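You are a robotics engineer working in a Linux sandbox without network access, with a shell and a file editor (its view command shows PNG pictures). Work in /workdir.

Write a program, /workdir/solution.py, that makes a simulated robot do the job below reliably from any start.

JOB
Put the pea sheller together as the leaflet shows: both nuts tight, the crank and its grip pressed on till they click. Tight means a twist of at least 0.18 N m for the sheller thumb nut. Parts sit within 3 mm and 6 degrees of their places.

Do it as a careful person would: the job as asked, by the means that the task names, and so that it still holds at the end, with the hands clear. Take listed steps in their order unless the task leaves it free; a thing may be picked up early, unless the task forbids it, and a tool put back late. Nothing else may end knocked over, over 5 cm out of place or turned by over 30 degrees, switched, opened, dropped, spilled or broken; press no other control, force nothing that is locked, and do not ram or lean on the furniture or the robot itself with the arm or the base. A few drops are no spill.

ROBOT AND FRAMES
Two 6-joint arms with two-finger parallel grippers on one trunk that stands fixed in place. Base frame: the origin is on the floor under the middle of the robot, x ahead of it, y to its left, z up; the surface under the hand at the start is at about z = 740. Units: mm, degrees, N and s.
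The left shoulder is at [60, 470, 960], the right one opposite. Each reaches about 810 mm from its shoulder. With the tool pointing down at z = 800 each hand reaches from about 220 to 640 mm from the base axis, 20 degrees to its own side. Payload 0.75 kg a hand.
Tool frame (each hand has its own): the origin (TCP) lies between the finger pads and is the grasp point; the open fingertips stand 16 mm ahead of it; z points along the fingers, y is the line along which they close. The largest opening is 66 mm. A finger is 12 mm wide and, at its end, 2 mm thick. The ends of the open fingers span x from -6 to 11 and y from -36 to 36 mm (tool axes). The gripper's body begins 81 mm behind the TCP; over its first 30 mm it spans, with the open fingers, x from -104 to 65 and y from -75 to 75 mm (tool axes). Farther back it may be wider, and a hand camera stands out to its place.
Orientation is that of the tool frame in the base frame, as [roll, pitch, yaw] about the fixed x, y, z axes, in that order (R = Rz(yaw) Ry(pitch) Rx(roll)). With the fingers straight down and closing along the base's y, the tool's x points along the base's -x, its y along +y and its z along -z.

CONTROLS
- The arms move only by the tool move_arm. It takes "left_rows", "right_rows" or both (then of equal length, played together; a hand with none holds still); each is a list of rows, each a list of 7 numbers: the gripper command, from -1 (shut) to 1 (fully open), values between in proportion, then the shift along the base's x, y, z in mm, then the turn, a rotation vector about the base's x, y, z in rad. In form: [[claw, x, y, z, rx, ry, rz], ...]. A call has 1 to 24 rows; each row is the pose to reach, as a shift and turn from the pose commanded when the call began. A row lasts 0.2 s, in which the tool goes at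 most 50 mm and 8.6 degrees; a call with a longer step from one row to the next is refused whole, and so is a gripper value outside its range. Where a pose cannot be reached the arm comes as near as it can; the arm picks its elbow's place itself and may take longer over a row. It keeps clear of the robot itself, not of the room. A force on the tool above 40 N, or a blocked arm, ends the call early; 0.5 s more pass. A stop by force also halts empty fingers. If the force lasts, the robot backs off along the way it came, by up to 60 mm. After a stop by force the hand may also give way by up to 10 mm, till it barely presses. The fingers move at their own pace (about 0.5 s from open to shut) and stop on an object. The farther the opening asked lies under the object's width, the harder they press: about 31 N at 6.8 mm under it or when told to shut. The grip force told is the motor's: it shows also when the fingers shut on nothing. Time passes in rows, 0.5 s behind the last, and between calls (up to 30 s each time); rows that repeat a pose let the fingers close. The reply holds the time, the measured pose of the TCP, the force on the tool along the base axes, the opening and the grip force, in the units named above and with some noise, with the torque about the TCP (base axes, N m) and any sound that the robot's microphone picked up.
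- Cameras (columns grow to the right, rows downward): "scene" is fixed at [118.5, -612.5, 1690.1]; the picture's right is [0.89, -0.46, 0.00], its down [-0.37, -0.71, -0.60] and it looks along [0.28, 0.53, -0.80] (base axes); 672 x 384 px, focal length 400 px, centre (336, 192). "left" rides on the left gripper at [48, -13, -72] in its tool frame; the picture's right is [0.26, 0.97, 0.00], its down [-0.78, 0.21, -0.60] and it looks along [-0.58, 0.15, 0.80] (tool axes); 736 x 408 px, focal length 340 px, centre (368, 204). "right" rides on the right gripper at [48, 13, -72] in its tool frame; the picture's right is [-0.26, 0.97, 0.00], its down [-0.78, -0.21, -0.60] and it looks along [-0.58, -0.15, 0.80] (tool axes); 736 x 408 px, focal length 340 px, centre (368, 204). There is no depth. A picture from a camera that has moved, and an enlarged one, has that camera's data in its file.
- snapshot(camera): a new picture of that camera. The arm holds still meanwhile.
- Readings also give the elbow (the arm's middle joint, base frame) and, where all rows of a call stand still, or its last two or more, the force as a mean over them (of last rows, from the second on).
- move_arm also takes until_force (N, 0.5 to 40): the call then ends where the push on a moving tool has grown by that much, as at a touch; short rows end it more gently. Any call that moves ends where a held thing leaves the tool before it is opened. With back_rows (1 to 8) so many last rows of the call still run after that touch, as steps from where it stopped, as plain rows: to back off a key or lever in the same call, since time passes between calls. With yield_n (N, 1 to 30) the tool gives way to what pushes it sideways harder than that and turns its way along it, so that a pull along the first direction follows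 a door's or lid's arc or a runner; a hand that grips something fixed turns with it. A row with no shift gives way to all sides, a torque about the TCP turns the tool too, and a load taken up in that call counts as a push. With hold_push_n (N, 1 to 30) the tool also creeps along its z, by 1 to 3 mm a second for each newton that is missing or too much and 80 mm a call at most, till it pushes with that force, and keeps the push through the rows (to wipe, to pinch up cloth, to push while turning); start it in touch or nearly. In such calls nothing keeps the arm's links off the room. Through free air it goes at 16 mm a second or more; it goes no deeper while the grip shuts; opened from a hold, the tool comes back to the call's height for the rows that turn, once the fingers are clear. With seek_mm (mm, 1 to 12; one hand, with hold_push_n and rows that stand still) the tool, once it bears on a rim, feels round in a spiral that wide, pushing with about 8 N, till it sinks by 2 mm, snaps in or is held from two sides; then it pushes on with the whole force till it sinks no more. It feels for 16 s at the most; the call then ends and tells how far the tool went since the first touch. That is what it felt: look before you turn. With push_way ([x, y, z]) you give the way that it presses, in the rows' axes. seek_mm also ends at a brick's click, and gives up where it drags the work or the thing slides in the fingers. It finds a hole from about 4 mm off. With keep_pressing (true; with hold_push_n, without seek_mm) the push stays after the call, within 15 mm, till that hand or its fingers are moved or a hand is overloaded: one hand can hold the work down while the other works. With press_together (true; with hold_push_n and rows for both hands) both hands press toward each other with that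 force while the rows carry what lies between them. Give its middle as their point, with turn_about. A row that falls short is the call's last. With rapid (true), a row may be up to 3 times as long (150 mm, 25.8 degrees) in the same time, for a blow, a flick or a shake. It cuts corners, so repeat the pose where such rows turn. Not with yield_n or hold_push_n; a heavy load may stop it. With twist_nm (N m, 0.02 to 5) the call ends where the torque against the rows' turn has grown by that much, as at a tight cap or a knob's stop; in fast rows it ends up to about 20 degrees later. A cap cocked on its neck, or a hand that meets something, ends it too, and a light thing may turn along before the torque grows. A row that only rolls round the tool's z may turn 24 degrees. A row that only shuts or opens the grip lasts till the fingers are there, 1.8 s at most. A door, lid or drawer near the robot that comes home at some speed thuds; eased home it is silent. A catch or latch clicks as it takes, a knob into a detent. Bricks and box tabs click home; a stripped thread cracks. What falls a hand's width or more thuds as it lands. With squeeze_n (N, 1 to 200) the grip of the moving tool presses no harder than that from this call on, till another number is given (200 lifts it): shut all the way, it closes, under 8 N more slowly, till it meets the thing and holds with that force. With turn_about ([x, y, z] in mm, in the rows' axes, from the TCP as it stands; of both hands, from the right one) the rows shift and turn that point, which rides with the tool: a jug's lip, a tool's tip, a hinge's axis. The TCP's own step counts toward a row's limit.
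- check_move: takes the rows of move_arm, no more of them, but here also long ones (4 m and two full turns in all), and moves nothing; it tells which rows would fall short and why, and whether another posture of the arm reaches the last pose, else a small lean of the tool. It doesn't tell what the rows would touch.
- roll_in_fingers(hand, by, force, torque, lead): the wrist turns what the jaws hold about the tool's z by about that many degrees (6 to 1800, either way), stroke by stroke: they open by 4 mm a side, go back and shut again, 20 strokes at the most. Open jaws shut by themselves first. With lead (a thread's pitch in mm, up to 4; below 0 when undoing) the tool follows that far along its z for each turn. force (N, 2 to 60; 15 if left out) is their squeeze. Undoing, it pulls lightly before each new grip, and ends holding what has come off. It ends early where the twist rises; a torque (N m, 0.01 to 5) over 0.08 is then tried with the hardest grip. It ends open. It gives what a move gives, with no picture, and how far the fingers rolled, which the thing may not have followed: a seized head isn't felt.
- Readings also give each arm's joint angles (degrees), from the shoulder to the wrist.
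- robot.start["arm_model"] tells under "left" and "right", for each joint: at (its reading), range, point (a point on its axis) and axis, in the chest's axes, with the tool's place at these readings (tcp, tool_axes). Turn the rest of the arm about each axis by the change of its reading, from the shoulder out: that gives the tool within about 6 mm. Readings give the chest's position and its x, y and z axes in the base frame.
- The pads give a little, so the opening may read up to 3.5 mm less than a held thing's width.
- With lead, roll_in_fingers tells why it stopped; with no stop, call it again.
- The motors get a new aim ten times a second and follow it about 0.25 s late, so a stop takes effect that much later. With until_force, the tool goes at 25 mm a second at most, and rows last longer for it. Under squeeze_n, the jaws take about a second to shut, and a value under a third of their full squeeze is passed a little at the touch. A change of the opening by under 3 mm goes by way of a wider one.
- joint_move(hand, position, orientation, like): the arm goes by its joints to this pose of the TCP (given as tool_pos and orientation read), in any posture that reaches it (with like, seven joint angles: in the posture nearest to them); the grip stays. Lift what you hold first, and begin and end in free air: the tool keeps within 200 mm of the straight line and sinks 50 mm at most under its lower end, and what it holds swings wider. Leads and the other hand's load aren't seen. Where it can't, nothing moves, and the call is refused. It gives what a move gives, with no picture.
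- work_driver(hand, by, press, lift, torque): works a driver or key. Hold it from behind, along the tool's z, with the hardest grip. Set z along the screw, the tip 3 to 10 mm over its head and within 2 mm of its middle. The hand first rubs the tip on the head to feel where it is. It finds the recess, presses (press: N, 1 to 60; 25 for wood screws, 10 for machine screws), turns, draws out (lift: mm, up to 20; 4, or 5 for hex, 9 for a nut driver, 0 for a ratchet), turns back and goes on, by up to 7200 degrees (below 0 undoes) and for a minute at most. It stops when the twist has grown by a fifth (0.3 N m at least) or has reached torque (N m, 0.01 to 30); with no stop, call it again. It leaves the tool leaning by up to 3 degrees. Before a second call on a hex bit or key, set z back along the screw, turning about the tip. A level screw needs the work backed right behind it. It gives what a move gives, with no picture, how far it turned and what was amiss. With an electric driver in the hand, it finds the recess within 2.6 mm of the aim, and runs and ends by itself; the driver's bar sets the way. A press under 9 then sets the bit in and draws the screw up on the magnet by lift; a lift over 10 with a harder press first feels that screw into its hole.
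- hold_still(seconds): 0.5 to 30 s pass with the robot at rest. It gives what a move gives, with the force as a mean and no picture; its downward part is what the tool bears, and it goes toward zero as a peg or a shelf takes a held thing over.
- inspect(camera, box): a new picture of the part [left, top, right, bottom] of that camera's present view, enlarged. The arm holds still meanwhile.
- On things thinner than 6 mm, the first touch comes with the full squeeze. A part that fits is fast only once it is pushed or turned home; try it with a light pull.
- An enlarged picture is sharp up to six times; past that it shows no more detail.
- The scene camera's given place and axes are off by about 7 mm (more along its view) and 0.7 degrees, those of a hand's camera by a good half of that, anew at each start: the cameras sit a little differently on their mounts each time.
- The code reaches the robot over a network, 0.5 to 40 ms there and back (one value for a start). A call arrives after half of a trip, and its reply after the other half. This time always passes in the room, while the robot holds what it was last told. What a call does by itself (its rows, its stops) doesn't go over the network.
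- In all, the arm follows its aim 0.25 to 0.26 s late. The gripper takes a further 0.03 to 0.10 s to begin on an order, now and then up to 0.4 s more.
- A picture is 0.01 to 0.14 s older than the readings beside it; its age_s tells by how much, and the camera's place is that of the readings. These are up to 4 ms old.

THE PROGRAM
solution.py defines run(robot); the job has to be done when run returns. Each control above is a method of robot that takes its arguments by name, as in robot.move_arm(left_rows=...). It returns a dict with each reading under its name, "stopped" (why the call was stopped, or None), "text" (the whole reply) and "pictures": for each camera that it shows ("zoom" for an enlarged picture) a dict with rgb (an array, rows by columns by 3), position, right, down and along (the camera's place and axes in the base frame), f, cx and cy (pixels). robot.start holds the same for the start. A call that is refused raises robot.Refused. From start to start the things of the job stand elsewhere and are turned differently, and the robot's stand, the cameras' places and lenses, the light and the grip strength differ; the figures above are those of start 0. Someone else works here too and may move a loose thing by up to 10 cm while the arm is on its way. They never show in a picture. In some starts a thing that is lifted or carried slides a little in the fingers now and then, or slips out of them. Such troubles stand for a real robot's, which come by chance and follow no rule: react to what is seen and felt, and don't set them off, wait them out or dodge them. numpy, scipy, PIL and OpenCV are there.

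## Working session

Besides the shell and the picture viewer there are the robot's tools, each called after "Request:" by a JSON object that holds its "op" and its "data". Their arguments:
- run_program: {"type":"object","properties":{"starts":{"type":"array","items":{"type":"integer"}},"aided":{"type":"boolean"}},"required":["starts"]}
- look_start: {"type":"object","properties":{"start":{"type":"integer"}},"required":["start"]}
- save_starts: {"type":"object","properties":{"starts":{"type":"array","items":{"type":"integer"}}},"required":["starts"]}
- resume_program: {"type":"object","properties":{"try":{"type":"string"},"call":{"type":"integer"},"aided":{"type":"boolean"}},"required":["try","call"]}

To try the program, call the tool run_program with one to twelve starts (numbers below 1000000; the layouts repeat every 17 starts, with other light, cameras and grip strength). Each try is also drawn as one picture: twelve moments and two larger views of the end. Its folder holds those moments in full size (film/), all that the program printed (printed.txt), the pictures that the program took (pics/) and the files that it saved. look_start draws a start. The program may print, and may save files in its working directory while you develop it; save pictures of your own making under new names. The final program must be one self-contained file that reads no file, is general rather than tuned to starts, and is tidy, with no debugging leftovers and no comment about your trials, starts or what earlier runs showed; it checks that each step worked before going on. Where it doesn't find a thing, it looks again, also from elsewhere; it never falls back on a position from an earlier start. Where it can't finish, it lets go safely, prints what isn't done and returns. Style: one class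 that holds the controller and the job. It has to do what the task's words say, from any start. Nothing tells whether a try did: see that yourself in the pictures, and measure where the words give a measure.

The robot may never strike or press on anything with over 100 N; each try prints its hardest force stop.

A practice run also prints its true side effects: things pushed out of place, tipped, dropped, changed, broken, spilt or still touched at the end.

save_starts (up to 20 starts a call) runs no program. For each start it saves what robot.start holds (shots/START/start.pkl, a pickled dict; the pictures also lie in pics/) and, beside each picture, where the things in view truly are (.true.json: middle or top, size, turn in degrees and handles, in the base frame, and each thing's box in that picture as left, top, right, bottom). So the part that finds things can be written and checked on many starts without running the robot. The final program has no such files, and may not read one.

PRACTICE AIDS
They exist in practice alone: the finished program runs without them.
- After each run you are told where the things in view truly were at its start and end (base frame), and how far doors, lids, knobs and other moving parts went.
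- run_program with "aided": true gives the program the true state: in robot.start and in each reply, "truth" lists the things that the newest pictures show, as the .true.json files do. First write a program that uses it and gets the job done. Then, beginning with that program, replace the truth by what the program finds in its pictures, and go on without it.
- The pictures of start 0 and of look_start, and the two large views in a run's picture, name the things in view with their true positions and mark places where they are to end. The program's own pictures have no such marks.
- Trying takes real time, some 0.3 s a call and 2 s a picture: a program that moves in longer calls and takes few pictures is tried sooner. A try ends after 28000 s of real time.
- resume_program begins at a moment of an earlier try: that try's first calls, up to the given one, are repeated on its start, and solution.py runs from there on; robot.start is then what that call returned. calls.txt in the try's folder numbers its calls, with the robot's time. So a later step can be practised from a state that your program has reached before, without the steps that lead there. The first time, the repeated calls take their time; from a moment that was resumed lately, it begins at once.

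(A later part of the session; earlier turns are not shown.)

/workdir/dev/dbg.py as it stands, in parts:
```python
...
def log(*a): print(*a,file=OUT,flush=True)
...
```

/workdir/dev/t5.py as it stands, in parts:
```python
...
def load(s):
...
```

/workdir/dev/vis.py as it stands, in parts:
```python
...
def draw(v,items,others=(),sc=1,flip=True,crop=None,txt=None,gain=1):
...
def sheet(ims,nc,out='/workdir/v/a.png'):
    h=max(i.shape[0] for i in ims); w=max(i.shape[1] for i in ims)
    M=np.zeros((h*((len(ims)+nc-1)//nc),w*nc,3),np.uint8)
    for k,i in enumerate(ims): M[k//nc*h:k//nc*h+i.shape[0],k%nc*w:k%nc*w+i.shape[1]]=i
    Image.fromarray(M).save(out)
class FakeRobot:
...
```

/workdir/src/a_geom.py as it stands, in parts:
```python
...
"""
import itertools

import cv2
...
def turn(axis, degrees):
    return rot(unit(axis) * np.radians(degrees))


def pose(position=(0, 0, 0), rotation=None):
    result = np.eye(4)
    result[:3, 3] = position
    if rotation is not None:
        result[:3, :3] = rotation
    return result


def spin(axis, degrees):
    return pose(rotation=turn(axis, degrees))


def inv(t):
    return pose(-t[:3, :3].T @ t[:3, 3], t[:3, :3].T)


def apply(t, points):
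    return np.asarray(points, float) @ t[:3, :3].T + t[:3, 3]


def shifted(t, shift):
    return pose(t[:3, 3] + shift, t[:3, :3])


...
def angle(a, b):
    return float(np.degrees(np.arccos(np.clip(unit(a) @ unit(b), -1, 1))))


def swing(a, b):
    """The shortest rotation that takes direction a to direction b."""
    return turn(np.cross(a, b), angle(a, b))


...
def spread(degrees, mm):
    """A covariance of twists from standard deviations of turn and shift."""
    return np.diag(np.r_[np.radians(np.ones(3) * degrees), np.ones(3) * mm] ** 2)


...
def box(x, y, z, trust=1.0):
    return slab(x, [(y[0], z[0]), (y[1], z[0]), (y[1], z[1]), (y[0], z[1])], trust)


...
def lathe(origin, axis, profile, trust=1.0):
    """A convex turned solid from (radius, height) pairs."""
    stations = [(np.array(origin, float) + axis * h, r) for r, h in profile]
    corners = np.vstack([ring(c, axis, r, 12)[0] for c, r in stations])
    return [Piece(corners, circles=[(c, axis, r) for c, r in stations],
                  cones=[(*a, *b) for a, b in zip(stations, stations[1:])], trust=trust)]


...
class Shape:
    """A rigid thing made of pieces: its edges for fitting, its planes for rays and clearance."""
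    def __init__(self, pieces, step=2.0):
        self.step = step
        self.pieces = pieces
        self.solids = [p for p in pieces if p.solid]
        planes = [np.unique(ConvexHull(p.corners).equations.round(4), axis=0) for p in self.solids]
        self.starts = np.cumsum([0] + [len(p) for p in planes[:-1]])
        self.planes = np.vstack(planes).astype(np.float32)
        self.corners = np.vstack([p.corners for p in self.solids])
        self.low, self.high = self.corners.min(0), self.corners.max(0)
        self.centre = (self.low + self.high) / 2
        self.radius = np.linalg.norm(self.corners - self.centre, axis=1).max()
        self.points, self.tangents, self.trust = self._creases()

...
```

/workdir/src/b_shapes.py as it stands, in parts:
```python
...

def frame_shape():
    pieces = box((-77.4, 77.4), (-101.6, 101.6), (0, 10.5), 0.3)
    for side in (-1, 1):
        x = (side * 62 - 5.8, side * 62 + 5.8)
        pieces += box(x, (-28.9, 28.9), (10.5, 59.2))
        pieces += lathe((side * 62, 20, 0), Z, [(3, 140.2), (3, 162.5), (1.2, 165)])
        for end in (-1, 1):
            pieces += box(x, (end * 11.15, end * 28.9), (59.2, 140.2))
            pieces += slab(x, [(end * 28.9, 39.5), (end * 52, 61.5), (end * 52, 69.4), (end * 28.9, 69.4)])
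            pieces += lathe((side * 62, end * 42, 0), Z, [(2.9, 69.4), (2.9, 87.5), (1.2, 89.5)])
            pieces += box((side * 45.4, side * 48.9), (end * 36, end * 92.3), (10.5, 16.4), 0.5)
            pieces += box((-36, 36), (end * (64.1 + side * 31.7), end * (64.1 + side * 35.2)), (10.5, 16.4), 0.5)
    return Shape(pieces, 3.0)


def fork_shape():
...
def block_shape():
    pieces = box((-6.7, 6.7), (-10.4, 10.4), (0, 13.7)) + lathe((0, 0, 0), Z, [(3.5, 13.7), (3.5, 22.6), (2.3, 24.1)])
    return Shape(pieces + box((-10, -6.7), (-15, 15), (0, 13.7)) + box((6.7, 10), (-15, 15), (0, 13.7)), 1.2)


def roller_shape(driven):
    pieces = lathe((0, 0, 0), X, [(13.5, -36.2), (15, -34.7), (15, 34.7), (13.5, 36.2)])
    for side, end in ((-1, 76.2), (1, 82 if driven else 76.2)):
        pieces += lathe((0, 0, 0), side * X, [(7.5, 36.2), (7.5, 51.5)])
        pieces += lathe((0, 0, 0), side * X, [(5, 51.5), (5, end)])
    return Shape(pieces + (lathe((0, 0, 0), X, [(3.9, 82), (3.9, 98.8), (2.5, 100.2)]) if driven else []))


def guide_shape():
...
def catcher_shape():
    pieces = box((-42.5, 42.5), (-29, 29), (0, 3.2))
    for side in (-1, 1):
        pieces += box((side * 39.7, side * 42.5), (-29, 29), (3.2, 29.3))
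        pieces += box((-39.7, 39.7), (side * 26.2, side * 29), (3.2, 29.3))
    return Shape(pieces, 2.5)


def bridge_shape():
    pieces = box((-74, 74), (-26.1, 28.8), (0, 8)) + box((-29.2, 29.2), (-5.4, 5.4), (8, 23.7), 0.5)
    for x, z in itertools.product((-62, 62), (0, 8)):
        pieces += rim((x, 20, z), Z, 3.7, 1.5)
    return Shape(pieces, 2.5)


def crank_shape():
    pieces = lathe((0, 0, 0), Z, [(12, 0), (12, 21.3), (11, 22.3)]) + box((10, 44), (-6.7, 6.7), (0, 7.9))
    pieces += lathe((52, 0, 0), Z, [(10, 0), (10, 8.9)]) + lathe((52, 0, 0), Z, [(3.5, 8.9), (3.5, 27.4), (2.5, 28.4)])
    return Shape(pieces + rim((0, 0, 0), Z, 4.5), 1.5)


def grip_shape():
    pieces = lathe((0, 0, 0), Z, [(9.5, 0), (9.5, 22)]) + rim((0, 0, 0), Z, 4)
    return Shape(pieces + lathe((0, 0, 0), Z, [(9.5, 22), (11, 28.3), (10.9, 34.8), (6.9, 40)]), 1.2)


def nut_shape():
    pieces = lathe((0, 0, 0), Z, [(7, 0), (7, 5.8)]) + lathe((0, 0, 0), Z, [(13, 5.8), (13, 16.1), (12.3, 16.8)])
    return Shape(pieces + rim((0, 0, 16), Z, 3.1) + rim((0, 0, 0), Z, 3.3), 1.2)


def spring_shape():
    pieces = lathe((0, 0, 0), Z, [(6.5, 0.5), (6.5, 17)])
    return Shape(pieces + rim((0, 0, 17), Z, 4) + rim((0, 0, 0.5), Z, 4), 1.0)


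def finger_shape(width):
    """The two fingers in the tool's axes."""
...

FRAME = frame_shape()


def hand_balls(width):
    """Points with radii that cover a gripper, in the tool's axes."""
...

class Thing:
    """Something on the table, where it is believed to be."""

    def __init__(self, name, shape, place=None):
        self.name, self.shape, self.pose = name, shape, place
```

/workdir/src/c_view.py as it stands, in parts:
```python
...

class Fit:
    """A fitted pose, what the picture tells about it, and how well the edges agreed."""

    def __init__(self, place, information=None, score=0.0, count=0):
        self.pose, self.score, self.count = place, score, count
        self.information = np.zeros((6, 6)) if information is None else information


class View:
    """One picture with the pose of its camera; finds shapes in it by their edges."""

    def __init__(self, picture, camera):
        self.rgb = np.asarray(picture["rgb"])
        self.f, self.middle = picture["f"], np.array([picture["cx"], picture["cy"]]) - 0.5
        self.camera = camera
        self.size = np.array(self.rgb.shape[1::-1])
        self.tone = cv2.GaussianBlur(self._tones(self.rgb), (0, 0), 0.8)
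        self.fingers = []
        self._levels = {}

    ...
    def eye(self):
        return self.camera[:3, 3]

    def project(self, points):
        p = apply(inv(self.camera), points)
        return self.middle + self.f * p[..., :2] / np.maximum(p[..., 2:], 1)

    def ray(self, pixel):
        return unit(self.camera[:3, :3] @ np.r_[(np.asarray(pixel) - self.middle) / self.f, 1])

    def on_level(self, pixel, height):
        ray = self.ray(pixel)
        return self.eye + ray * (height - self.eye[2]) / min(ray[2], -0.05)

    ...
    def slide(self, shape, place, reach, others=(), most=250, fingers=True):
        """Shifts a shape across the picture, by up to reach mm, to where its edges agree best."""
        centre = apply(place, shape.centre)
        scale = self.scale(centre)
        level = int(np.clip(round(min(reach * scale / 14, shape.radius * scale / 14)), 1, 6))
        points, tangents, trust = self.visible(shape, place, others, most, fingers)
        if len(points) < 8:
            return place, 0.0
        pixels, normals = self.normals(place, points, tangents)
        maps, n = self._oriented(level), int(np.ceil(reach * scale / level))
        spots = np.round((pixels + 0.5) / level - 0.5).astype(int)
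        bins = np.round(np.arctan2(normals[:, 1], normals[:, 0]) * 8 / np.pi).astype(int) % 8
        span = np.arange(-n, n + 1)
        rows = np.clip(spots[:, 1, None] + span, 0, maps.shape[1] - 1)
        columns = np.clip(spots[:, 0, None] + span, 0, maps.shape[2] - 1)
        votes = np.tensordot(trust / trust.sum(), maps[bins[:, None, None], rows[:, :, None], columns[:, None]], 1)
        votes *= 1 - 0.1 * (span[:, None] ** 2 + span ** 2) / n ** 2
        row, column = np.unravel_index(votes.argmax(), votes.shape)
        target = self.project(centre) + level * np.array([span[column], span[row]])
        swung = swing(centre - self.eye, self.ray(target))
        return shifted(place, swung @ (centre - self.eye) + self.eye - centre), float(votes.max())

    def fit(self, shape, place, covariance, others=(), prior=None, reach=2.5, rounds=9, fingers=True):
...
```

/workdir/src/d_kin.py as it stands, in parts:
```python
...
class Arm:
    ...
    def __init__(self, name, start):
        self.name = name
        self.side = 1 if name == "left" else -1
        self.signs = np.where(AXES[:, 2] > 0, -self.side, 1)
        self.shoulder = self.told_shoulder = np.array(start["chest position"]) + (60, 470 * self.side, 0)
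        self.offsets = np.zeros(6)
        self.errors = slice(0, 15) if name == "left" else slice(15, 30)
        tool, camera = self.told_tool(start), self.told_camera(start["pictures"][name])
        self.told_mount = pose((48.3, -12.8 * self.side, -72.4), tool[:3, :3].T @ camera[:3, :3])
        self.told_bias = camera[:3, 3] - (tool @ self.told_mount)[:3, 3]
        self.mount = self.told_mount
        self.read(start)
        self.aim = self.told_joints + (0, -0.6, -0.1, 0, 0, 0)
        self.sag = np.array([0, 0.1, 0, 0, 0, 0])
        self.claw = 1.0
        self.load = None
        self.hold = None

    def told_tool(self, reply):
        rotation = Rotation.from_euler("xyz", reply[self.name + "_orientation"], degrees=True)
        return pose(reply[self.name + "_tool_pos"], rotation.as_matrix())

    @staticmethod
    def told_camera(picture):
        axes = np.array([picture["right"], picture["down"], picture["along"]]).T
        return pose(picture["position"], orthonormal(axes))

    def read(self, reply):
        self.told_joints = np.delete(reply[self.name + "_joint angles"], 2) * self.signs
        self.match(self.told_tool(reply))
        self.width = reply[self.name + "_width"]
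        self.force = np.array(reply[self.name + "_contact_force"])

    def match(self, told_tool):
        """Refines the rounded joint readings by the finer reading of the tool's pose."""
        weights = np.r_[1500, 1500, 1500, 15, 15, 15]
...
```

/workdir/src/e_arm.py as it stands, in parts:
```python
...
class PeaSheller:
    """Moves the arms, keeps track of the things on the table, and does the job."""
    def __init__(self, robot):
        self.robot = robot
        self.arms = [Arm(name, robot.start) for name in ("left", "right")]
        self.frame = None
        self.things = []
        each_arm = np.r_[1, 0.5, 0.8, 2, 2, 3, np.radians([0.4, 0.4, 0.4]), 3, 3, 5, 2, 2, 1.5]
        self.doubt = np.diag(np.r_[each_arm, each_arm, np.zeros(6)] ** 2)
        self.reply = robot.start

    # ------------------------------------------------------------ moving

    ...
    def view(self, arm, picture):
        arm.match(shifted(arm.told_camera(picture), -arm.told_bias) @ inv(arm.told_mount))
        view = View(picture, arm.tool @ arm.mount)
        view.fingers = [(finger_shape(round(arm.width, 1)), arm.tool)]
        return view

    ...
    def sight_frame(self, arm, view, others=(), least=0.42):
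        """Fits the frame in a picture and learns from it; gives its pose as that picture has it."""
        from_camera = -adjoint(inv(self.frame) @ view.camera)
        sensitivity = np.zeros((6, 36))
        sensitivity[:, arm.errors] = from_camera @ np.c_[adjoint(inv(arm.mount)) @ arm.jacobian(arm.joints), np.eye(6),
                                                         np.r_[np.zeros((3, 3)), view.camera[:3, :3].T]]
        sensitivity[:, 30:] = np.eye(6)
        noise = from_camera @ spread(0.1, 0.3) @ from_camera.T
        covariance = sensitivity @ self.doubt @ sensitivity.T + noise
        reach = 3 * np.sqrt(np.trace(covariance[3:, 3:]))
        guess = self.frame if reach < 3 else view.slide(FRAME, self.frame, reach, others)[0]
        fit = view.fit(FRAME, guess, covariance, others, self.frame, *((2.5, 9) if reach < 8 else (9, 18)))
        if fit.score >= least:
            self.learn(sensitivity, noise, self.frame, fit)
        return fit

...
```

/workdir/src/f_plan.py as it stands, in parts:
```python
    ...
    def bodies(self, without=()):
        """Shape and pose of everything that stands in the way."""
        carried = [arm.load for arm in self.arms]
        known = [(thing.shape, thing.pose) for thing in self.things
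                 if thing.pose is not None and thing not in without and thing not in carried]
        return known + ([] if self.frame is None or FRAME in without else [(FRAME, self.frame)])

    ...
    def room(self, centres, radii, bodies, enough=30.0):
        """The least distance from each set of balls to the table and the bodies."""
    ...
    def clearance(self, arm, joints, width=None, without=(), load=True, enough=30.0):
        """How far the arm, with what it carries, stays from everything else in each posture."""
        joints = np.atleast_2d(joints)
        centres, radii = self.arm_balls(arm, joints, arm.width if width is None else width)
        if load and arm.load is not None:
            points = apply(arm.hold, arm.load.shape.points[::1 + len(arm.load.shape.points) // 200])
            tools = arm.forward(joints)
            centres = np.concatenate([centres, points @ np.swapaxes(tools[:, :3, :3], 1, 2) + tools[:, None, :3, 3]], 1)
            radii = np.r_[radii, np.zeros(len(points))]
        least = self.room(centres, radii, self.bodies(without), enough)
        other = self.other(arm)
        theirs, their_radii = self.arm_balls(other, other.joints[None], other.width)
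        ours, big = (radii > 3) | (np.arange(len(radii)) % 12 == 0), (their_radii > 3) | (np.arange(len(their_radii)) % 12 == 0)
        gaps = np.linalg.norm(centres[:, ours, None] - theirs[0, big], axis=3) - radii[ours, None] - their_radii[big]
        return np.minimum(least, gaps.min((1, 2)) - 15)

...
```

```bash
cd /workdir
python3 - <<'E'
import re
p='/workdir/src/b_shapes.py'; s=open(p).read()
s=s.replace('''    pieces = lathe((0, 0, 0), X, [(13.5, -36.2), (15, -34.7), (15, 34.7), (13.5, 36.2)])
    for side, end in ((-1, 76.2), (1, 82 if driven else 76.2)):
        pieces += lathe((0, 0, 0), side * X, [(7.5, 36.2), (7.5, 51.5)])
        pieces += lathe((0, 0, 0), side * X, [(5, 51.5), (5, end)])
    return Shape(pieces + (lathe((0, 0, 0), X, [(3.9, 82), (3.9, 98.8), (2.5, 100.2)]) if driven else []))''','''    pieces = lathe((0, 0, 0), Z, [(13.5, -36.2), (15, -34.7), (15, 34.7), (13.5, 36.2)])
    for side, end in ((-1, 76.2), (1, 82 if driven else 76.2)):
        pieces += lathe((0, 0, 0), side * Z, [(7.5, 36.2), (7.5, 51.5)])
        pieces += lathe((0, 0, 0), side * Z, [(5, 51.5), (5, end)])
    return Shape(pieces + (lathe((0, 0, 0), Z, [(3.9, 82), (3.9, 98.8), (2.5, 100.2)]) if driven else []))''')
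s=s.replace('''def frame_shape():
    pieces = box((-77.4, 77.4), (-101.6, 101.6), (0, 10.5), 0.3)
''','''def studs():
    return [piece for x in (-62, 62) for piece in lathe((x, 20, 0), Z, [(3, 140.2), (3, 162.5), (1.2, 165)])]


def frame_shape():
    pieces = box((-77.4, 77.4), (-101.6, 101.6), (0, 10.5), 0.3) + studs()
''').replace('''        pieces += lathe((side * 62, 20, 0), Z, [(3, 140.2), (3, 162.5), (1.2, 165)])
''','')
s=s.replace('''FRAME = frame_shape()


''','')
s=s[:s.index('class Thing:')]+'''class Kind:
    """A sort of part: its shape and paints, how it lies, and where the fingers may pinch it.

    It looks the same after a turn about its z by 360 / order degrees, and end for end if reversible.
    Ups are the directions in it that may point up when it lies.  A pinch is (point, closing axis, width)."""

    def __init__(self, name, shape, paints, order, ups=(Z,), pinches=(), reversible=False):
        self.name, self.shape, self.paints, self.ups = name, shape, paints.split(), ups
        self.order, self.reversible = order, reversible
        self.twins = [spin(Z, a) @ pose(shape.centre) @ spin(X, flip) @ pose(-shape.centre)
                      for flip in (0, 180)[:1 + reversible] for a in np.arange(order) * 360 / order]
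        self.pinches = pinches

    def attitudes(self, ups, step):
        """Rotations that turn those directions up, with headings about step degrees apart."""
        result = []
        for up in ups:
            span = 360 / self.order if abs(up[2]) > 0.999 else 180 if self.reversible and abs(up[2]) < 0.01 else 360
            result += [turn(Z, a) @ swing(up, Z) for a in np.linspace(0, span, max(1, int(span / step)), endpoint=False)]
        return result

    def leanings(self, most, step):
        """Directions in the part, step degrees apart, that lie within most degrees of one of its ups."""
        directions = [turn(Z, a) @ turn(Y, polar) @ Z for polar in np.arange(0, 91 if self.reversible else 181, step)
                      for a in np.arange(0, 360 / self.order, step / max(np.sin(np.radians(polar)), 0.01))]
        ups = [twin[:3, :3] @ up for twin in self.twins for up in self.ups]
        return [d for d in directions if 1 < min(angle(d, up) for up in ups) <= most]


ROUND = 24
FRAME = Kind("frame", frame_shape(), "blue", 2)
WHITE_CATCHER, YELLOW_CATCHER = (
    Kind(name, catcher_shape(), paint, 2, (Z, -Z, Y), [((0, 27.6, 20), Y, 2.8), ((41.1, 0, 20), X, 2.8)])
    for name, paint in (("white pea catcher", "grey"), ("yellow hull catcher", "gold")))
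FORK = Kind("bearing fork", fork_shape(), "gold", 2, (Z, X, Y, -Z))
GREEN_ROLLER = Kind("green roller", roller_shape(True), "green grey", ROUND, (X,))
CREAM_ROLLER = Kind("cream roller", roller_shape(False), "grey", ROUND, (X,), reversible=True)
BLOCK = Kind("pressure block", block_shape(), "grey", 2, (Z, X, Y))
SPRING = Kind("spring", spring_shape(), "grey", ROUND, (Z, X), reversible=True)
GUIDE = Kind("pod guide", guide_shape(), "grey", 2, (Z, -Z))
BRIDGE = Kind("bridge", bridge_shape(), "blue", 1, (Z, -Z))
NUT = Kind("thumb nut", nut_shape(), "gold", ROUND, (Z, X, -Z))
CRANK = Kind("crank", crank_shape(), "red grey", 1, (Z, Y, -Y, -Z))
GRIP = Kind("crank grip", grip_shape(), "grey", ROUND, (Z, X, -Z))
KIT = [GREEN_ROLLER, CREAM_ROLLER, BRIDGE, WHITE_CATCHER, YELLOW_CATCHER, CRANK, GRIP, *2 * [GUIDE, FORK, BLOCK, NUT, SPRING]]


class Thing:
    """A part: where it is believed to be, how surely, and the picture that last showed it."""

    def __init__(self, kind, place, covariance=None, merit=0.0, view=None):
        self.kind, self.shape = kind, kind.shape
        self.pose, self.covariance, self.merit, self.view = place, covariance, merit, view
        self.sightings = 1

    @property
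    def centre(self):
        return apply(self.pose, self.shape.centre)
'''
open(p,'w').write(s)
p='/workdir/src/a_geom.py'; s=open(p).read()
s=s.replace('''    return turn(np.cross(a, b), angle(a, b))''','''    axis = np.cross(a, b)
    return turn(axis if np.linalg.norm(axis) > 1e-9 else np.cross(a, (0.6, 0.8, 0)), angle(a, b))''')
s=s.replace('''        self.low, self.high = self.corners.min(0)''','''        self.cuts = np.cumsum([len(p.corners) for p in self.solids])[:-1]
        self.low, self.high = self.corners.min(0)''')
open(p,'w').write(s)
p='/workdir/src/c_view.py'; s=open(p).read()
s=s.replace('''class Fit:''','''PAINTS = [("wood", 0.05, 0.02), ("wood", -0.05, 0.01), ("grey", -0.15, -0.22), ("gold", 0.13, 0.36), ("gold", 0.03, 0.62),
          ("red", 0.63, -0.12), ("blue", -0.46, -0.45), ("green", -0.6, 0.1), ("cloth", 0.45, 0.2), ("cloth", -0.5, -0.22)]


def chroma(rgb):
    """Log ratios of red to green and of green to blue, which shadows hardly change."""
    logs = np.log(cv2.GaussianBlur(np.asarray(rgb, np.float32), (0, 0), 0.7) + 5)
    return logs[..., :2] - logs[..., 1:]


def wood_colour(rgb):
    colours = chroma(rgb)
    return np.median(colours[(colours > (0.06, 0.15)).all(2) & (np.mean(rgb, 2) > 50)], axis=0)


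class Fit:''')
s=s.replace('''    def __init__(self, picture, camera):
        self.rgb = np.asarray(picture["rgb"])''','''    def __init__(self, picture, camera, wood=(0.17, 0.31)):
        self.rgb, self.wood = np.asarray(picture["rgb"]), np.float32(wood)''')
s=s.replace('''        self.tone = cv2.GaussianBlur(self._tones(self.rgb), (0, 0), 0.8)
''','')
s=s.replace('''    @staticmethod
    def _tones(rgb):
        """Log brightness and two stretched colour differences, so that shadows count for little."""
        r, g, b = np.log(rgb.astype(np.float32) + 12).transpose(2, 0, 1)
        return np.dstack([(r + g + b) / 3, 1.5 * (r - g), 1.5 * (g - b)])
''','''    @functools.cached_property
    def tone(self):
        """Log brightness and two stretched colour differences, so that shadows count for little."""
        r, g, b = np.log(self.rgb.astype(np.float32) + 12).transpose(2, 0, 1)
        return cv2.GaussianBlur(np.dstack([(r + g + b) / 3, 1.5 * (r - g), 1.5 * (g - b)]), (0, 0), 0.8)

    @functools.cached_property
    def labels(self):
        """For each pixel, the nearest of the PAINTS."""
        u, v = (chroma(self.rgb) - self.wood).transpose(2, 0, 1)
        return np.argmin([(u - a) ** 2 + (v - b) ** 2 for _, a, b in PAINTS], axis=0).astype(np.uint8)

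    def painted(self, paints):
        return np.array([name in paints for name, _, _ in PAINTS])[self.labels]
''')
s=s.replace('''        target = self.project(centre) + level * np.array([span[column], span[row]])
        swung = swing(centre - self.eye, self.ray(target))
        return shifted(place, swung @ (centre - self.eye) + self.eye - centre), float(votes.max())
''','''        return self.moved(place, centre, level * np.array([span[column], span[row]])), float(votes.max())

    def moved(self, place, centre, pixels):
        """A pose shifted across the picture by that many pixels."""
        seen = self.eye + self.ray(self.project(centre) + pixels) * np.linalg.norm(centre - self.eye)
        return shifted(place, seen - centre)

    def outline(self, bodies, corner=(0, 0), zoom=1.0, size=None):
        """The pixels that bodies cover, in the picture or in a scaled part of it."""
        mask = np.zeros(self.size[::-1] if size is None else size, np.uint8)
        for shape, place in bodies:
            pixels = np.clip((self.project(apply(place, shape.corners)) - corner) * zoom * 16, -1e6, 1e6).astype(np.int32)
            for piece in np.split(pixels, shape.cuts):
                cv2.fillConvexPoly(mask, cv2.convexHull(piece), 1, shift=4)
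        return mask

    def covered(self, bodies, margin=2):
        """The pixels taken by the fingers and by those bodies."""
        return cv2.dilate(self.outline([*self.fingers, *bodies]), np.ones((2 * margin + 1,) * 2)) > 0

    def evidence(self, paints, bodies):
        """1 where the picture shows those paints, -1 where it doesn't, 0 where a body may hide them."""
        return np.where(self.covered(bodies), 0, 2 * self.painted(paints).astype(np.float32) - 1)

    def match(self, shape, places, evidence, reach=0.0, fineness=20):
        """Shifts poses that share a centre to where their outlines suit the evidence; gives them with scores."""
        centre = apply(places[0], shape.centre)
        middle = self.project(centre)
        extent = max(np.abs(self.project(apply(place, shape.corners)) - middle).max() for place in places[::1 + len(places) // 40])
        zoom = min(1.0, 1.2 * fineness / extent)
        half, slack = int(1.1 * extent * zoom) + 4, int(reach * self.scale(centre) * zoom)
        warp = np.c_[zoom * np.eye(2), half + slack - zoom * middle]
        patch = cv2.warpAffine(cv2.blur(evidence, (int(1 / zoom) | 1,) * 2), warp, (2 * (half + slack) + 1,) * 2)
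        result = []
        for place in places:
            inside = self.outline([(shape, place)], middle - half / zoom, zoom, (2 * half + 1,) * 2).astype(np.float32)
            around = cv2.dilate(inside, np.ones((1 + 2 * (fineness // 10),) * 2)) - inside
            scores = cv2.matchTemplate(patch, inside / max(inside.sum(), 1) - around / max(around.sum(), 1), cv2.TM_CCORR)
            _, best, _, spot = cv2.minMaxLoc(scores)
            result.append((best / 2, place, (np.array(spot) - slack) / zoom))
        result.sort(key=lambda entry: -entry[0])
        return [(score, self.moved(place, centre, pixels)) for score, place, pixels in result[:40]]

    def blobs(self, bodies, height):
        """Patches of paint amid wood, apart from the bodies: paint, place at that height, extent in mm."""
        hidden, wood = self.covered(bodies, 3), self.painted(["wood"])
        result = []
        for paint in ("green", "red", "blue", "gold", "grey"):
            mask = cv2.morphologyEx((self.painted([paint]) & ~hidden).astype(np.uint8), cv2.MORPH_OPEN, np.ones((3, 3)))
            count, labels, stats, middles = cv2.connectedComponentsWithStats(mask)
            for k in np.flatnonzero(stats[1:count, 4] > 30) + 1:
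                point = self.on_level(middles[k], height)
                scale = self.scale(point)
                around = (cv2.dilate((labels == k).astype(np.uint8), np.ones((9, 9))) > 0) & (labels != k) & ~hidden
                if 70 < stats[k, 4] / scale ** 2 < 60000 and wood[around].sum() > 0.35 * around.sum():
                    result.append((paint, point, max(stats[k, 2:4]) / scale))
        return result
''')
open(p,'w').write(s)
p='/workdir/src/a_geom.py'; s=open(p).read()
s=s.replace('import itertools\n','import functools\nimport itertools\n')
open(p,'w').write(s)
p='/workdir/src/d_kin.py'; s=open(p).read()
s=s.replace('''        self.mount = self.told_mount
''','''        self.mount = self.told_mount
        self.wood = wood_colour(start["pictures"][name]["rgb"])
''')
open(p,'w').write(s)
p='/workdir/src/e_arm.py'; s=open(p).read()
s=s.replace('view = View(picture, arm.tool @ arm.mount)','view = View(picture, arm.tool @ arm.mount, arm.wood)')
s=s.replace('view.slide(FRAME,','view.slide(FRAME.shape,').replace('view.fit(FRAME,','view.fit(FRAME.shape,')
s=s.replace('''        self.things = []
''','''        self.things = []
        self.furniture = {"stand": (Shape(box((-300, 175), (-600, 600), (600, 835)), 100), pose()),
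                          "wall": (Shape(box((-300, 1100), (0, 300), (600, 1600)), 100), pose((0, 570, 0))),
                          "unknown": (Shape(box((175, 1100), (-800, 800), (700, 800))
                                            + box((660, 1100), (-400, 600), (800, 1080)), 100), pose())}
''')
open(p,'w').write(s)
p='/workdir/src/f_plan.py'; s=open(p).read()
s=s.replace('''        return known + ([] if self.frame is None or FRAME in without else [(FRAME, self.frame)])''','''        return known + ([] if self.frame is None or FRAME in without else [(FRAME.shape, self.frame)])''')
s=s.replace('''self.room(centres, radii, self.bodies(without), enough)''','''self.room(centres, radii, self.bodies(without) + list(self.furniture.values()), enough)''')
open(p,'w').write(s)
E
cat > src/g_find.py <<'E'

    # ------------------------------------------------------------ finding things

    def guesses(self, kind, view, point, evidence, reach, leaning):
        """The poses near a point whose outlines suit the evidence best, lying flat or leaning."""
        small = kind.shape.radius < 45
        ups = kind.leanings(55 if small else 16, 18 if small else 15) if leaning else kind.ups
        places = [pose(point - r @ kind.shape.centre, r) for r in kind.attitudes(ups, 15 if small else 10)]
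        result = []
        for score, place in view.match(kind.shape, places, evidence, reach) if places else ():
            lowest = apply(place, kind.shape.corners)[:, 2].min()
            centre = apply(place, kind.shape.centre)
            seen = view.on_level(view.project(centre), centre[2] - lowest + self.table + (2 if leaning else 5))
            result.append((score, shifted(place, seen - centre)))
        return result

    def judge(self, kind, view, place, covariance, evidence, others, reach):
        """Fits a pose to a picture; its merit tells how well edges and outline agree."""
        fit = view.fit(kind.shape, place, covariance, others, reach=reach, rounds=12)
        merit = np.sqrt(fit.score * max(view.match(kind.shape, [fit.pose], evidence, 0, 40)[0][0], 0))
        return Thing(kind, fit.pose, np.linalg.inv(np.linalg.inv(covariance) + fit.information), merit, view)

    def recognise(self, kind, view, point, others=(), reach=None):
        """Ways in which a part of that kind could lie near a point, the likeliest first."""
        evidence = view.evidence(kind.paints, others)
        reach = 0.6 * kind.shape.radius if reach is None else reach
        found = []
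        for leaning in (False, True):
            guesses = self.guesses(kind, view, point, evidence, reach, leaning)
            if guesses and guesses[0][0] < 0.35:
                break
            for score, place in guesses[:12 if leaning else 8]:
                if score > 0.8 * guesses[0][0]:
                    found.append(self.judge(kind, view, place, spread(8, 5), evidence, others, 1.5 + 0.08 * kind.shape.radius))
        return sorted(found, key=lambda thing: -thing.merit)
E
cat > /tmp/a.py <<'E'
exec(open('/workdir/dev/vis.py').read())
def mk(s,wood):
    v=View(s['pic'],s['camera'],wood); v.fingers=[(finger_shape(66),s['tool'])]; return v
S=pickle.load(open('runs/013_start10/shots.pkl','rb')); j=PeaSheller(FakeRobot(10)); j.frame=pickle.load(open('runs/013_start10/state.pkl','rb'))['frame']
ims=[]
for s in S:
    if s['kind']!='survey': continue
    v=mk(s,j.arms[s['h']=='right'].wood); t0=time.time(); B=v.blobs(j.bodies(),752); print(time.time()-t0,len(B))
    pal=np.array([(120,90,60),(150,120,80),(200,200,200),(255,160,0),(255,255,0),(255,0,0),(0,0,255),(0,255,0),(255,0,255),(0,255,255)],np.uint8)
    im=pal[v.labels].copy(); im[v.covered(j.bodies(),3)]//=3
    for p,P,e in B: cv2.circle(im,tuple(v.project(P).astype(int)),int(e*v.scale(P)/2+5),(0,0,0),2)
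    ims.append(cv2.resize(im[::-1,::-1],None,fx=.75,fy=.75))
sheet(ims,3)
E
python3 /tmp/a.py
```

```text
0.10428333282470703 14
0.09494519233703613 11
0.07680392265319824 12
0.06594085693359375 7
0.06389737129211426 10
0.07206296920776367 16
0.09606766700744629 21
0.08195018768310547 5
0.06825590133666992 7
0.05352497100830078 5
0.055197715759277344 5
0.06618070602416992 14
```

View /workdir/v/a.png

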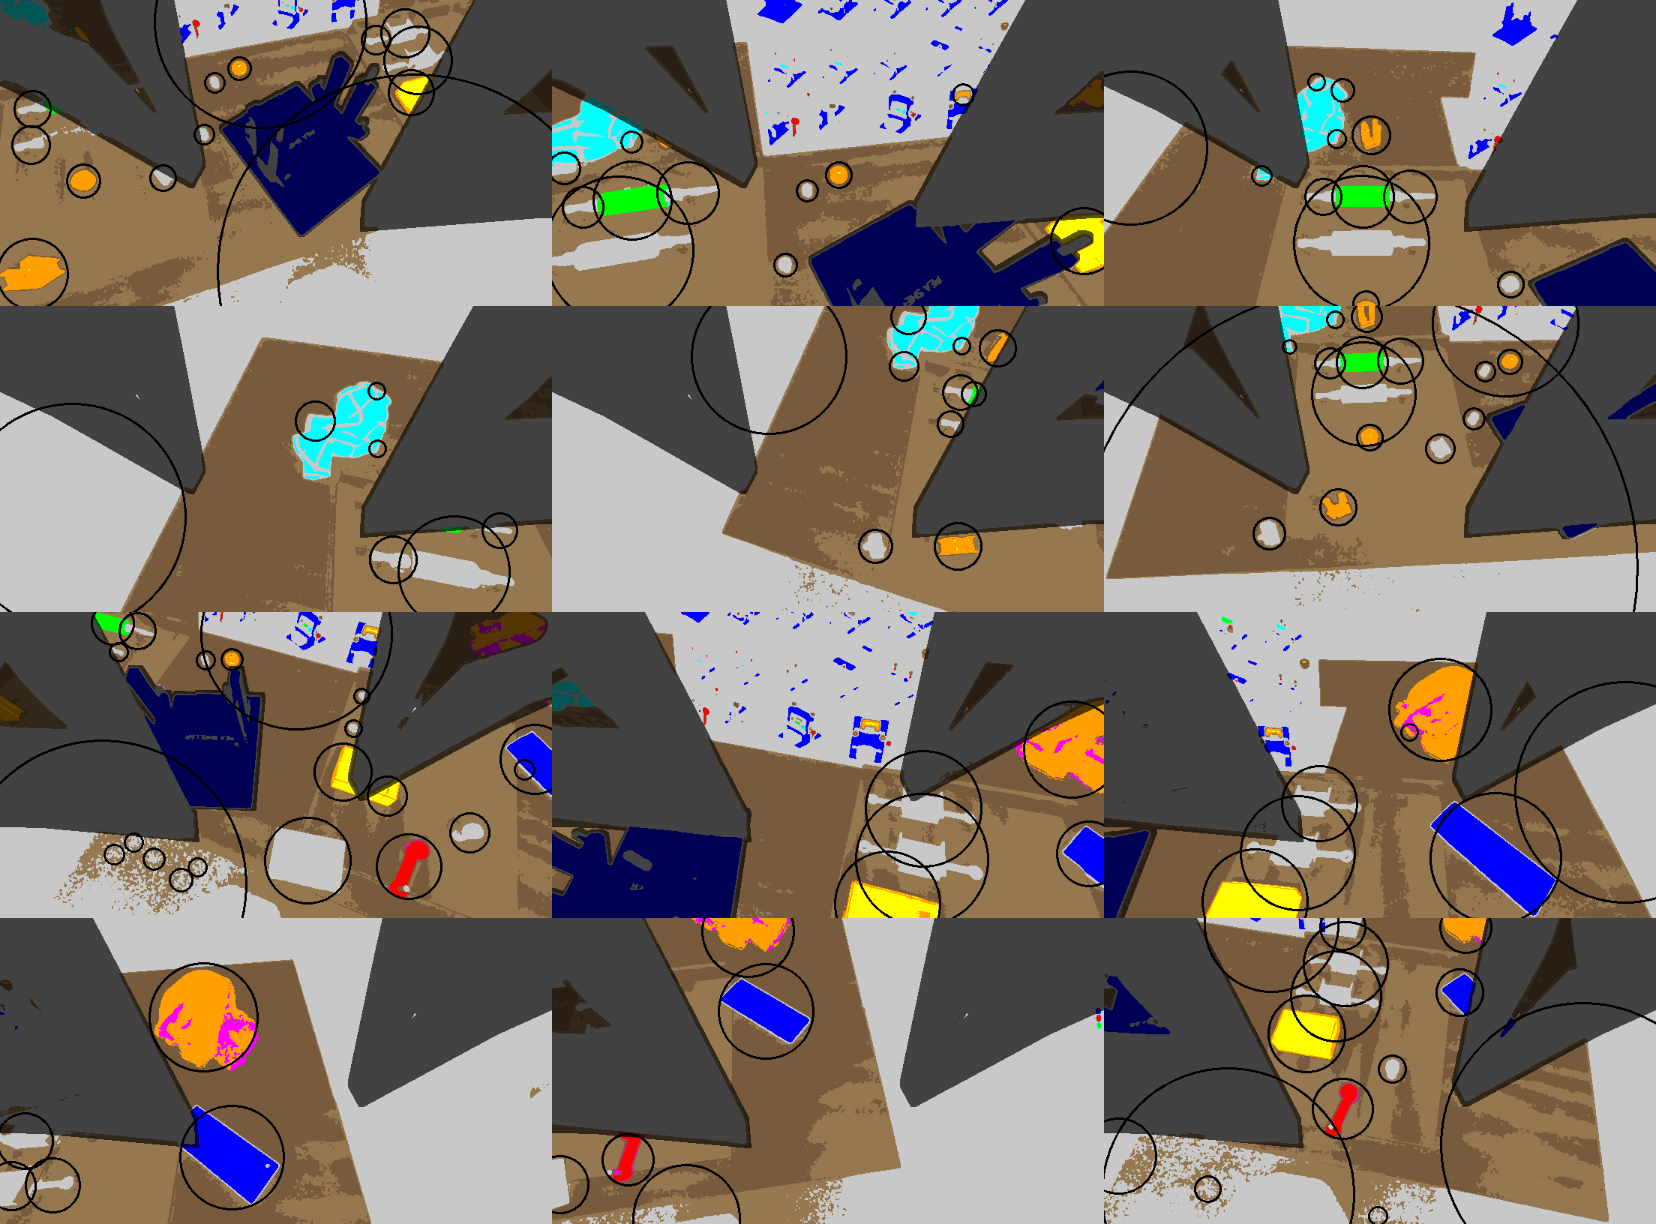

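```bash
cd /workdir && cat > /tmp/a.py <<'E'
exec(open('/workdir/dev/vis.py').read())
def mk(s,wood):
    v=View(s['pic'],s['camera'],wood); v.fingers=[(finger_shape(66),s['tool'])]; return v
S=pickle.load(open('runs/013_start10/shots.pkl','rb')); j=PeaSheller(FakeRobot(10)); j.frame=pickle.load(open('runs/013_start10/state.pkl','rb'))['frame']
ims=[]; K=list(dict.fromkeys(KIT))
for s in S:
    if s['kind']!='zoom': continue
    v=mk(s,j.arms[s['h']=='right'].wood); t=s['thing']; P=np.array(t['centre']); B=v.blobs(j.bodies(),P[2])
    if not B: print('no blob',t['name']); continue
    p,Q,e=min(B,key=lambda b:np.linalg.norm(b[1]-P)); t0=time.time()
    R=[]
    for k in K:
        if k.paints[0]==p and .4<e/k.shape.radius<3.2: R+=j.recognise(k,v,Q,j.bodies())[:1]
    R.sort(key=lambda x:-x.merit)
    print(t['name'],t['tilt'],p,round(e),round(time.time()-t0,1),[(x.kind.name,round(x.merit,2)) for x in R],R and (R[0].centre-P,round(angle(R[0].pose[:3,2],Z))))
    if R: ims.append(cv2.resize(draw(v,[(R[0].shape,R[0].pose)],crop=(500,408),txt=R[0].kind.name),None,fx=.6,fy=.6,interpolation=cv2.INTER_AREA))
sheet(ims,6)
E
python3 /tmp/a.py
```

```text
roller spring 0 grey 19 1.9 [('spring', np.float64(0.63)), ('pressure block', np.float64(0.4))] (array([-2.95, -1.42,  6.59]), 4)
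bronze bearing fork 0 gold 76 1.6 [('bearing fork', np.float64(0.83))] (array([ 2.5 ,  1.69, -3.28]), 0)
black pressure block 0 grey 36 2.0 [('pressure block', np.float64(0.65)), ('crank grip', np.float64(0.36))] (array([ 2.1 , -0.72, -2.85]), 0)
roller spring 0 grey 21 1.7 [('spring', np.float64(0.75)), ('pressure block', np.float64(0.48))] (array([-6.99, -1.61,  8.35]), 3)
cream top roller 90 grey 43 1.9 [('pressure block', np.float64(0.42)), ('crank grip', np.float64(0.33))] (array([  4.86,  66.91, -11.63]), 127)
sheller thumb nut 0 gold 36 2.2 [('thumb nut', np.float64(0.7)), ('bearing fork', np.float64(0.34))] (array([-3.13, -6.01,  8.19]), 4)
roller spring 0 grey 19 2.4 [('spring', np.float64(0.6)), ('pressure block', np.float64(0.39))] (array([3.05, 0.17, 2.16]), 19)
roller spring 0 grey 20 2.3 [('spring', np.float64(0.65)), ('pressure block', np.float64(0.39))] (array([-2.92, -0.36,  5.93]), 3)
green drive roller 90 green 93 0.5 [('green roller', np.float64(0.79))] (array([ 3.14,  0.83, -2.63]), 90)
cream top roller 90 grey 149 1.9 [('cream roller', np.float64(0.69)), ('white pea catcher', np.float64(0.48)), ('pod guide', np.float64(0.32))] (array([ 2.43,  0.97, -2.66]), 90)
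sheller thumb nut 0 gold 29 3.1 [('thumb nut', np.float64(0.79)), ('bearing fork', np.float64(0.35))] (array([-7.99,  2.18, 12.55]), 0)
bronze bearing fork 0 gold 55 1.9 [('bearing fork', np.float64(0.81))] (array([ 3.34, -2.11, -1.11]), 0)
green drive roller 90 green 75 0.3 [('green roller', np.float64(0.74))] (array([ 2.4 , -0.89, -2.03]), 90)
black pressure block 90 grey 34 1.9 [('pressure block', np.float64(0.81)), ('crank grip', np.float64(0.45))] (array([ 1.2 , -0.98,  1.58]), 90)
bronze bearing fork 0 gold 57 2.0 [('bearing fork', np.float64(0.83))] (array([ 2.37, -2.69, -2.3 ]), 0)
black pressure block 90 grey 36 2.2 [('pressure block', np.float64(0.78)), ('crank grip', np.float64(0.5))] (array([ 1.45, -0.53, -0.75]), 90)
black pressure block 0 grey 37 2.2 [('pressure block', np.float64(0.79)), ('crank grip', np.float64(0.33))] (array([ 1.96, -2.53, -2.16]), 1)
sheller thumb nut 0 gold 29 2.3 [('thumb nut', np.float64(0.74)), ('bearing fork', np.float64(0.4))] (array([-5.5 , -1.43, 13.46]), 2)
white pea catcher 12 grey 98 2.4 [('white pea catcher', np.float64(0.97)), ('pod guide', np.float64(0.38)), ('cream roller', np.float64(0.36))] (array([ 0.79,  0.47, -0.29]), 169)
tin pod guide 0 grey 143 2.0 [('pod guide', np.float64(0.73)), ('white pea catcher', np.float64(0.39)), ('cream roller', np.float64(0.37))] (array([ 1.35, -0.95, -1.54]), 1)
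tin pod guide 0 grey 143 0.9 [('pod guide', np.float64(0.72)), ('cream roller', np.float64(0.41))] (array([ 1.67, -0.78, -2.25]), 0)
tin pod guide 0 grey 134 2.0 [('pod guide', np.float64(0.67)), ('white pea catcher', np.float64(0.36)), ('cream roller', np.float64(0.35))] (array([ 0.81, -0.47, -2.43]), 1)
tin pod guide 0 grey 99 0.9 [('pod guide', np.float64(0.65)), ('cream roller', np.float64(0.33))] (array([ 1.14, -0.34, -2.48]), 1)
blue bridge plate 4 blue 153 0.8 [('bridge', np.float64(0.92))] (array([  0.28,  -0.21, -19.18]), 176)
blue bridge plate 4 blue 121 0.8 [('bridge', np.float64(0.8))] (array([  1.67,  -1.24, -23.84]), 173)
yellow hull catcher 0 gold 106 0.8 [('yellow hull catcher', np.float64(0.89))] (array([ 1.32,  1.75, -3.23]), 179)
```

View /workdir/v/a.png

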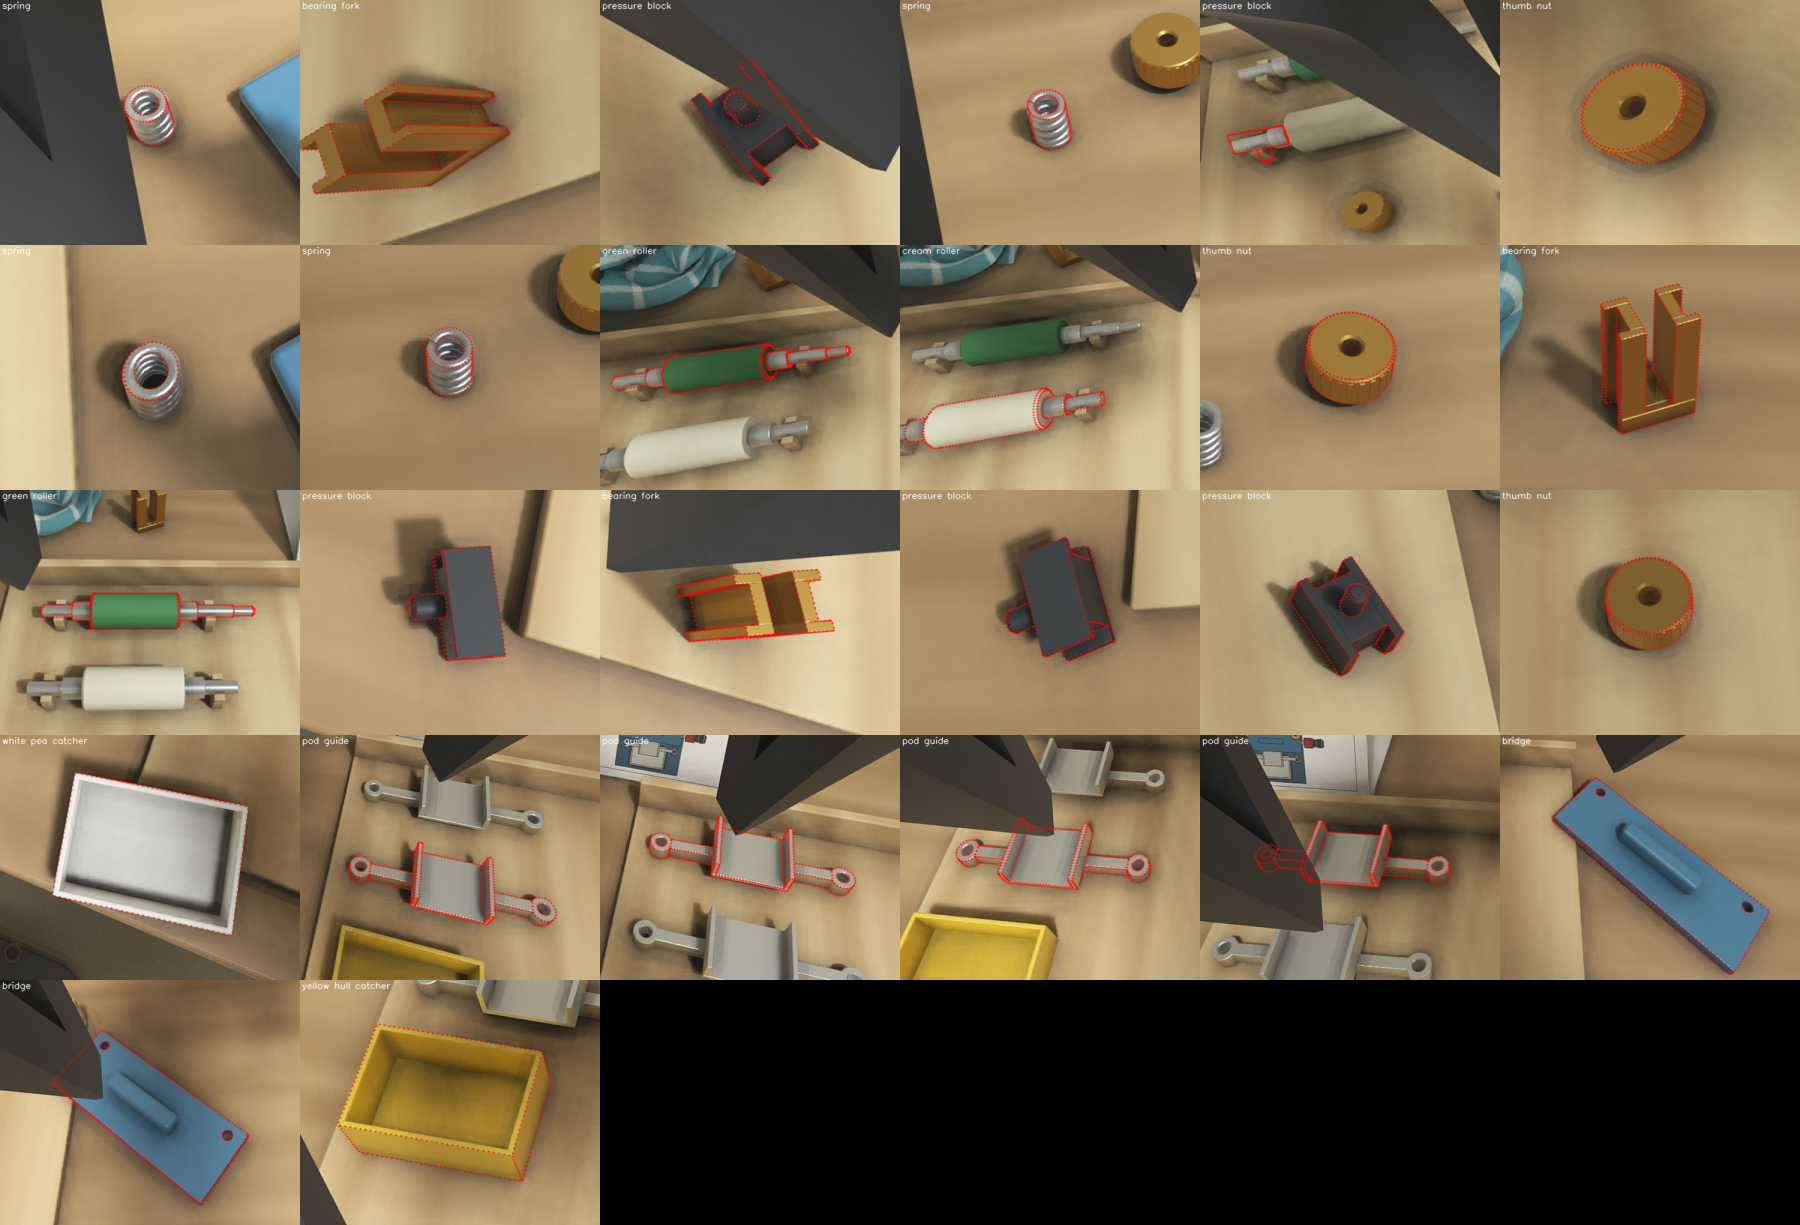

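```bash
cd /workdir && cat > /tmp/a.py <<'E'
exec(open('/workdir/dev/vis.py').read())
def mk(s,wood):
    v=View(s['pic'],s['camera'],wood); v.fingers=[(finger_shape(66),s['tool'])]; return v
S=pickle.load(open('runs/013_start10/shots.pkl','rb')); j=PeaSheller(FakeRobot(10)); j.frame=pickle.load(open('runs/013_start10/state.pkl','rb'))['frame']
xs=np.arange(900,200,-1.5); ys=np.arange(850,-750,-1.5)
P=np.stack([*np.meshgrid(xs,ys,indexing='ij'),np.full((len(xs),len(ys)),749.)],-1)
A=np.zeros(P.shape); C=np.zeros(P.shape[:2]+(2,)); W=np.zeros(P.shape[:2])
for s in S:
    if s['kind']=='zoom': continue
    v=mk(s,j.arms[s['h']=='right'].wood); uv=v.project(P).astype(np.float32)
    w=cv2.remap((~v.covered(j.bodies(),3)).astype(np.float32),uv,None,cv2.INTER_LINEAR)*(300/np.linalg.norm(P-v.eye,axis=2))**8
    A+=cv2.remap(v.rgb,uv,None,cv2.INTER_LINEAR)*w[...,None]; C+=cv2.remap(chroma(v.rgb)-v.wood,uv,None,cv2.INTER_LINEAR)*w[...,None]; W+=w
A=(A/(W[...,None]+1e-9)).astype(np.uint8); C/=W[...,None]+1e-9
B=np.clip(128+C[...,:1]*900,0,255).astype(np.uint8).repeat(3,2)
for x in range(200,900,100):
    for y in range(-700,900,100): cv2.circle(A,(int((850-y)/1.5),int((900-x)/1.5)),1,(255,0,0),-1)
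sheet([A,B],1)
E
python3 /tmp/a.py
```

```text
(no output)
```

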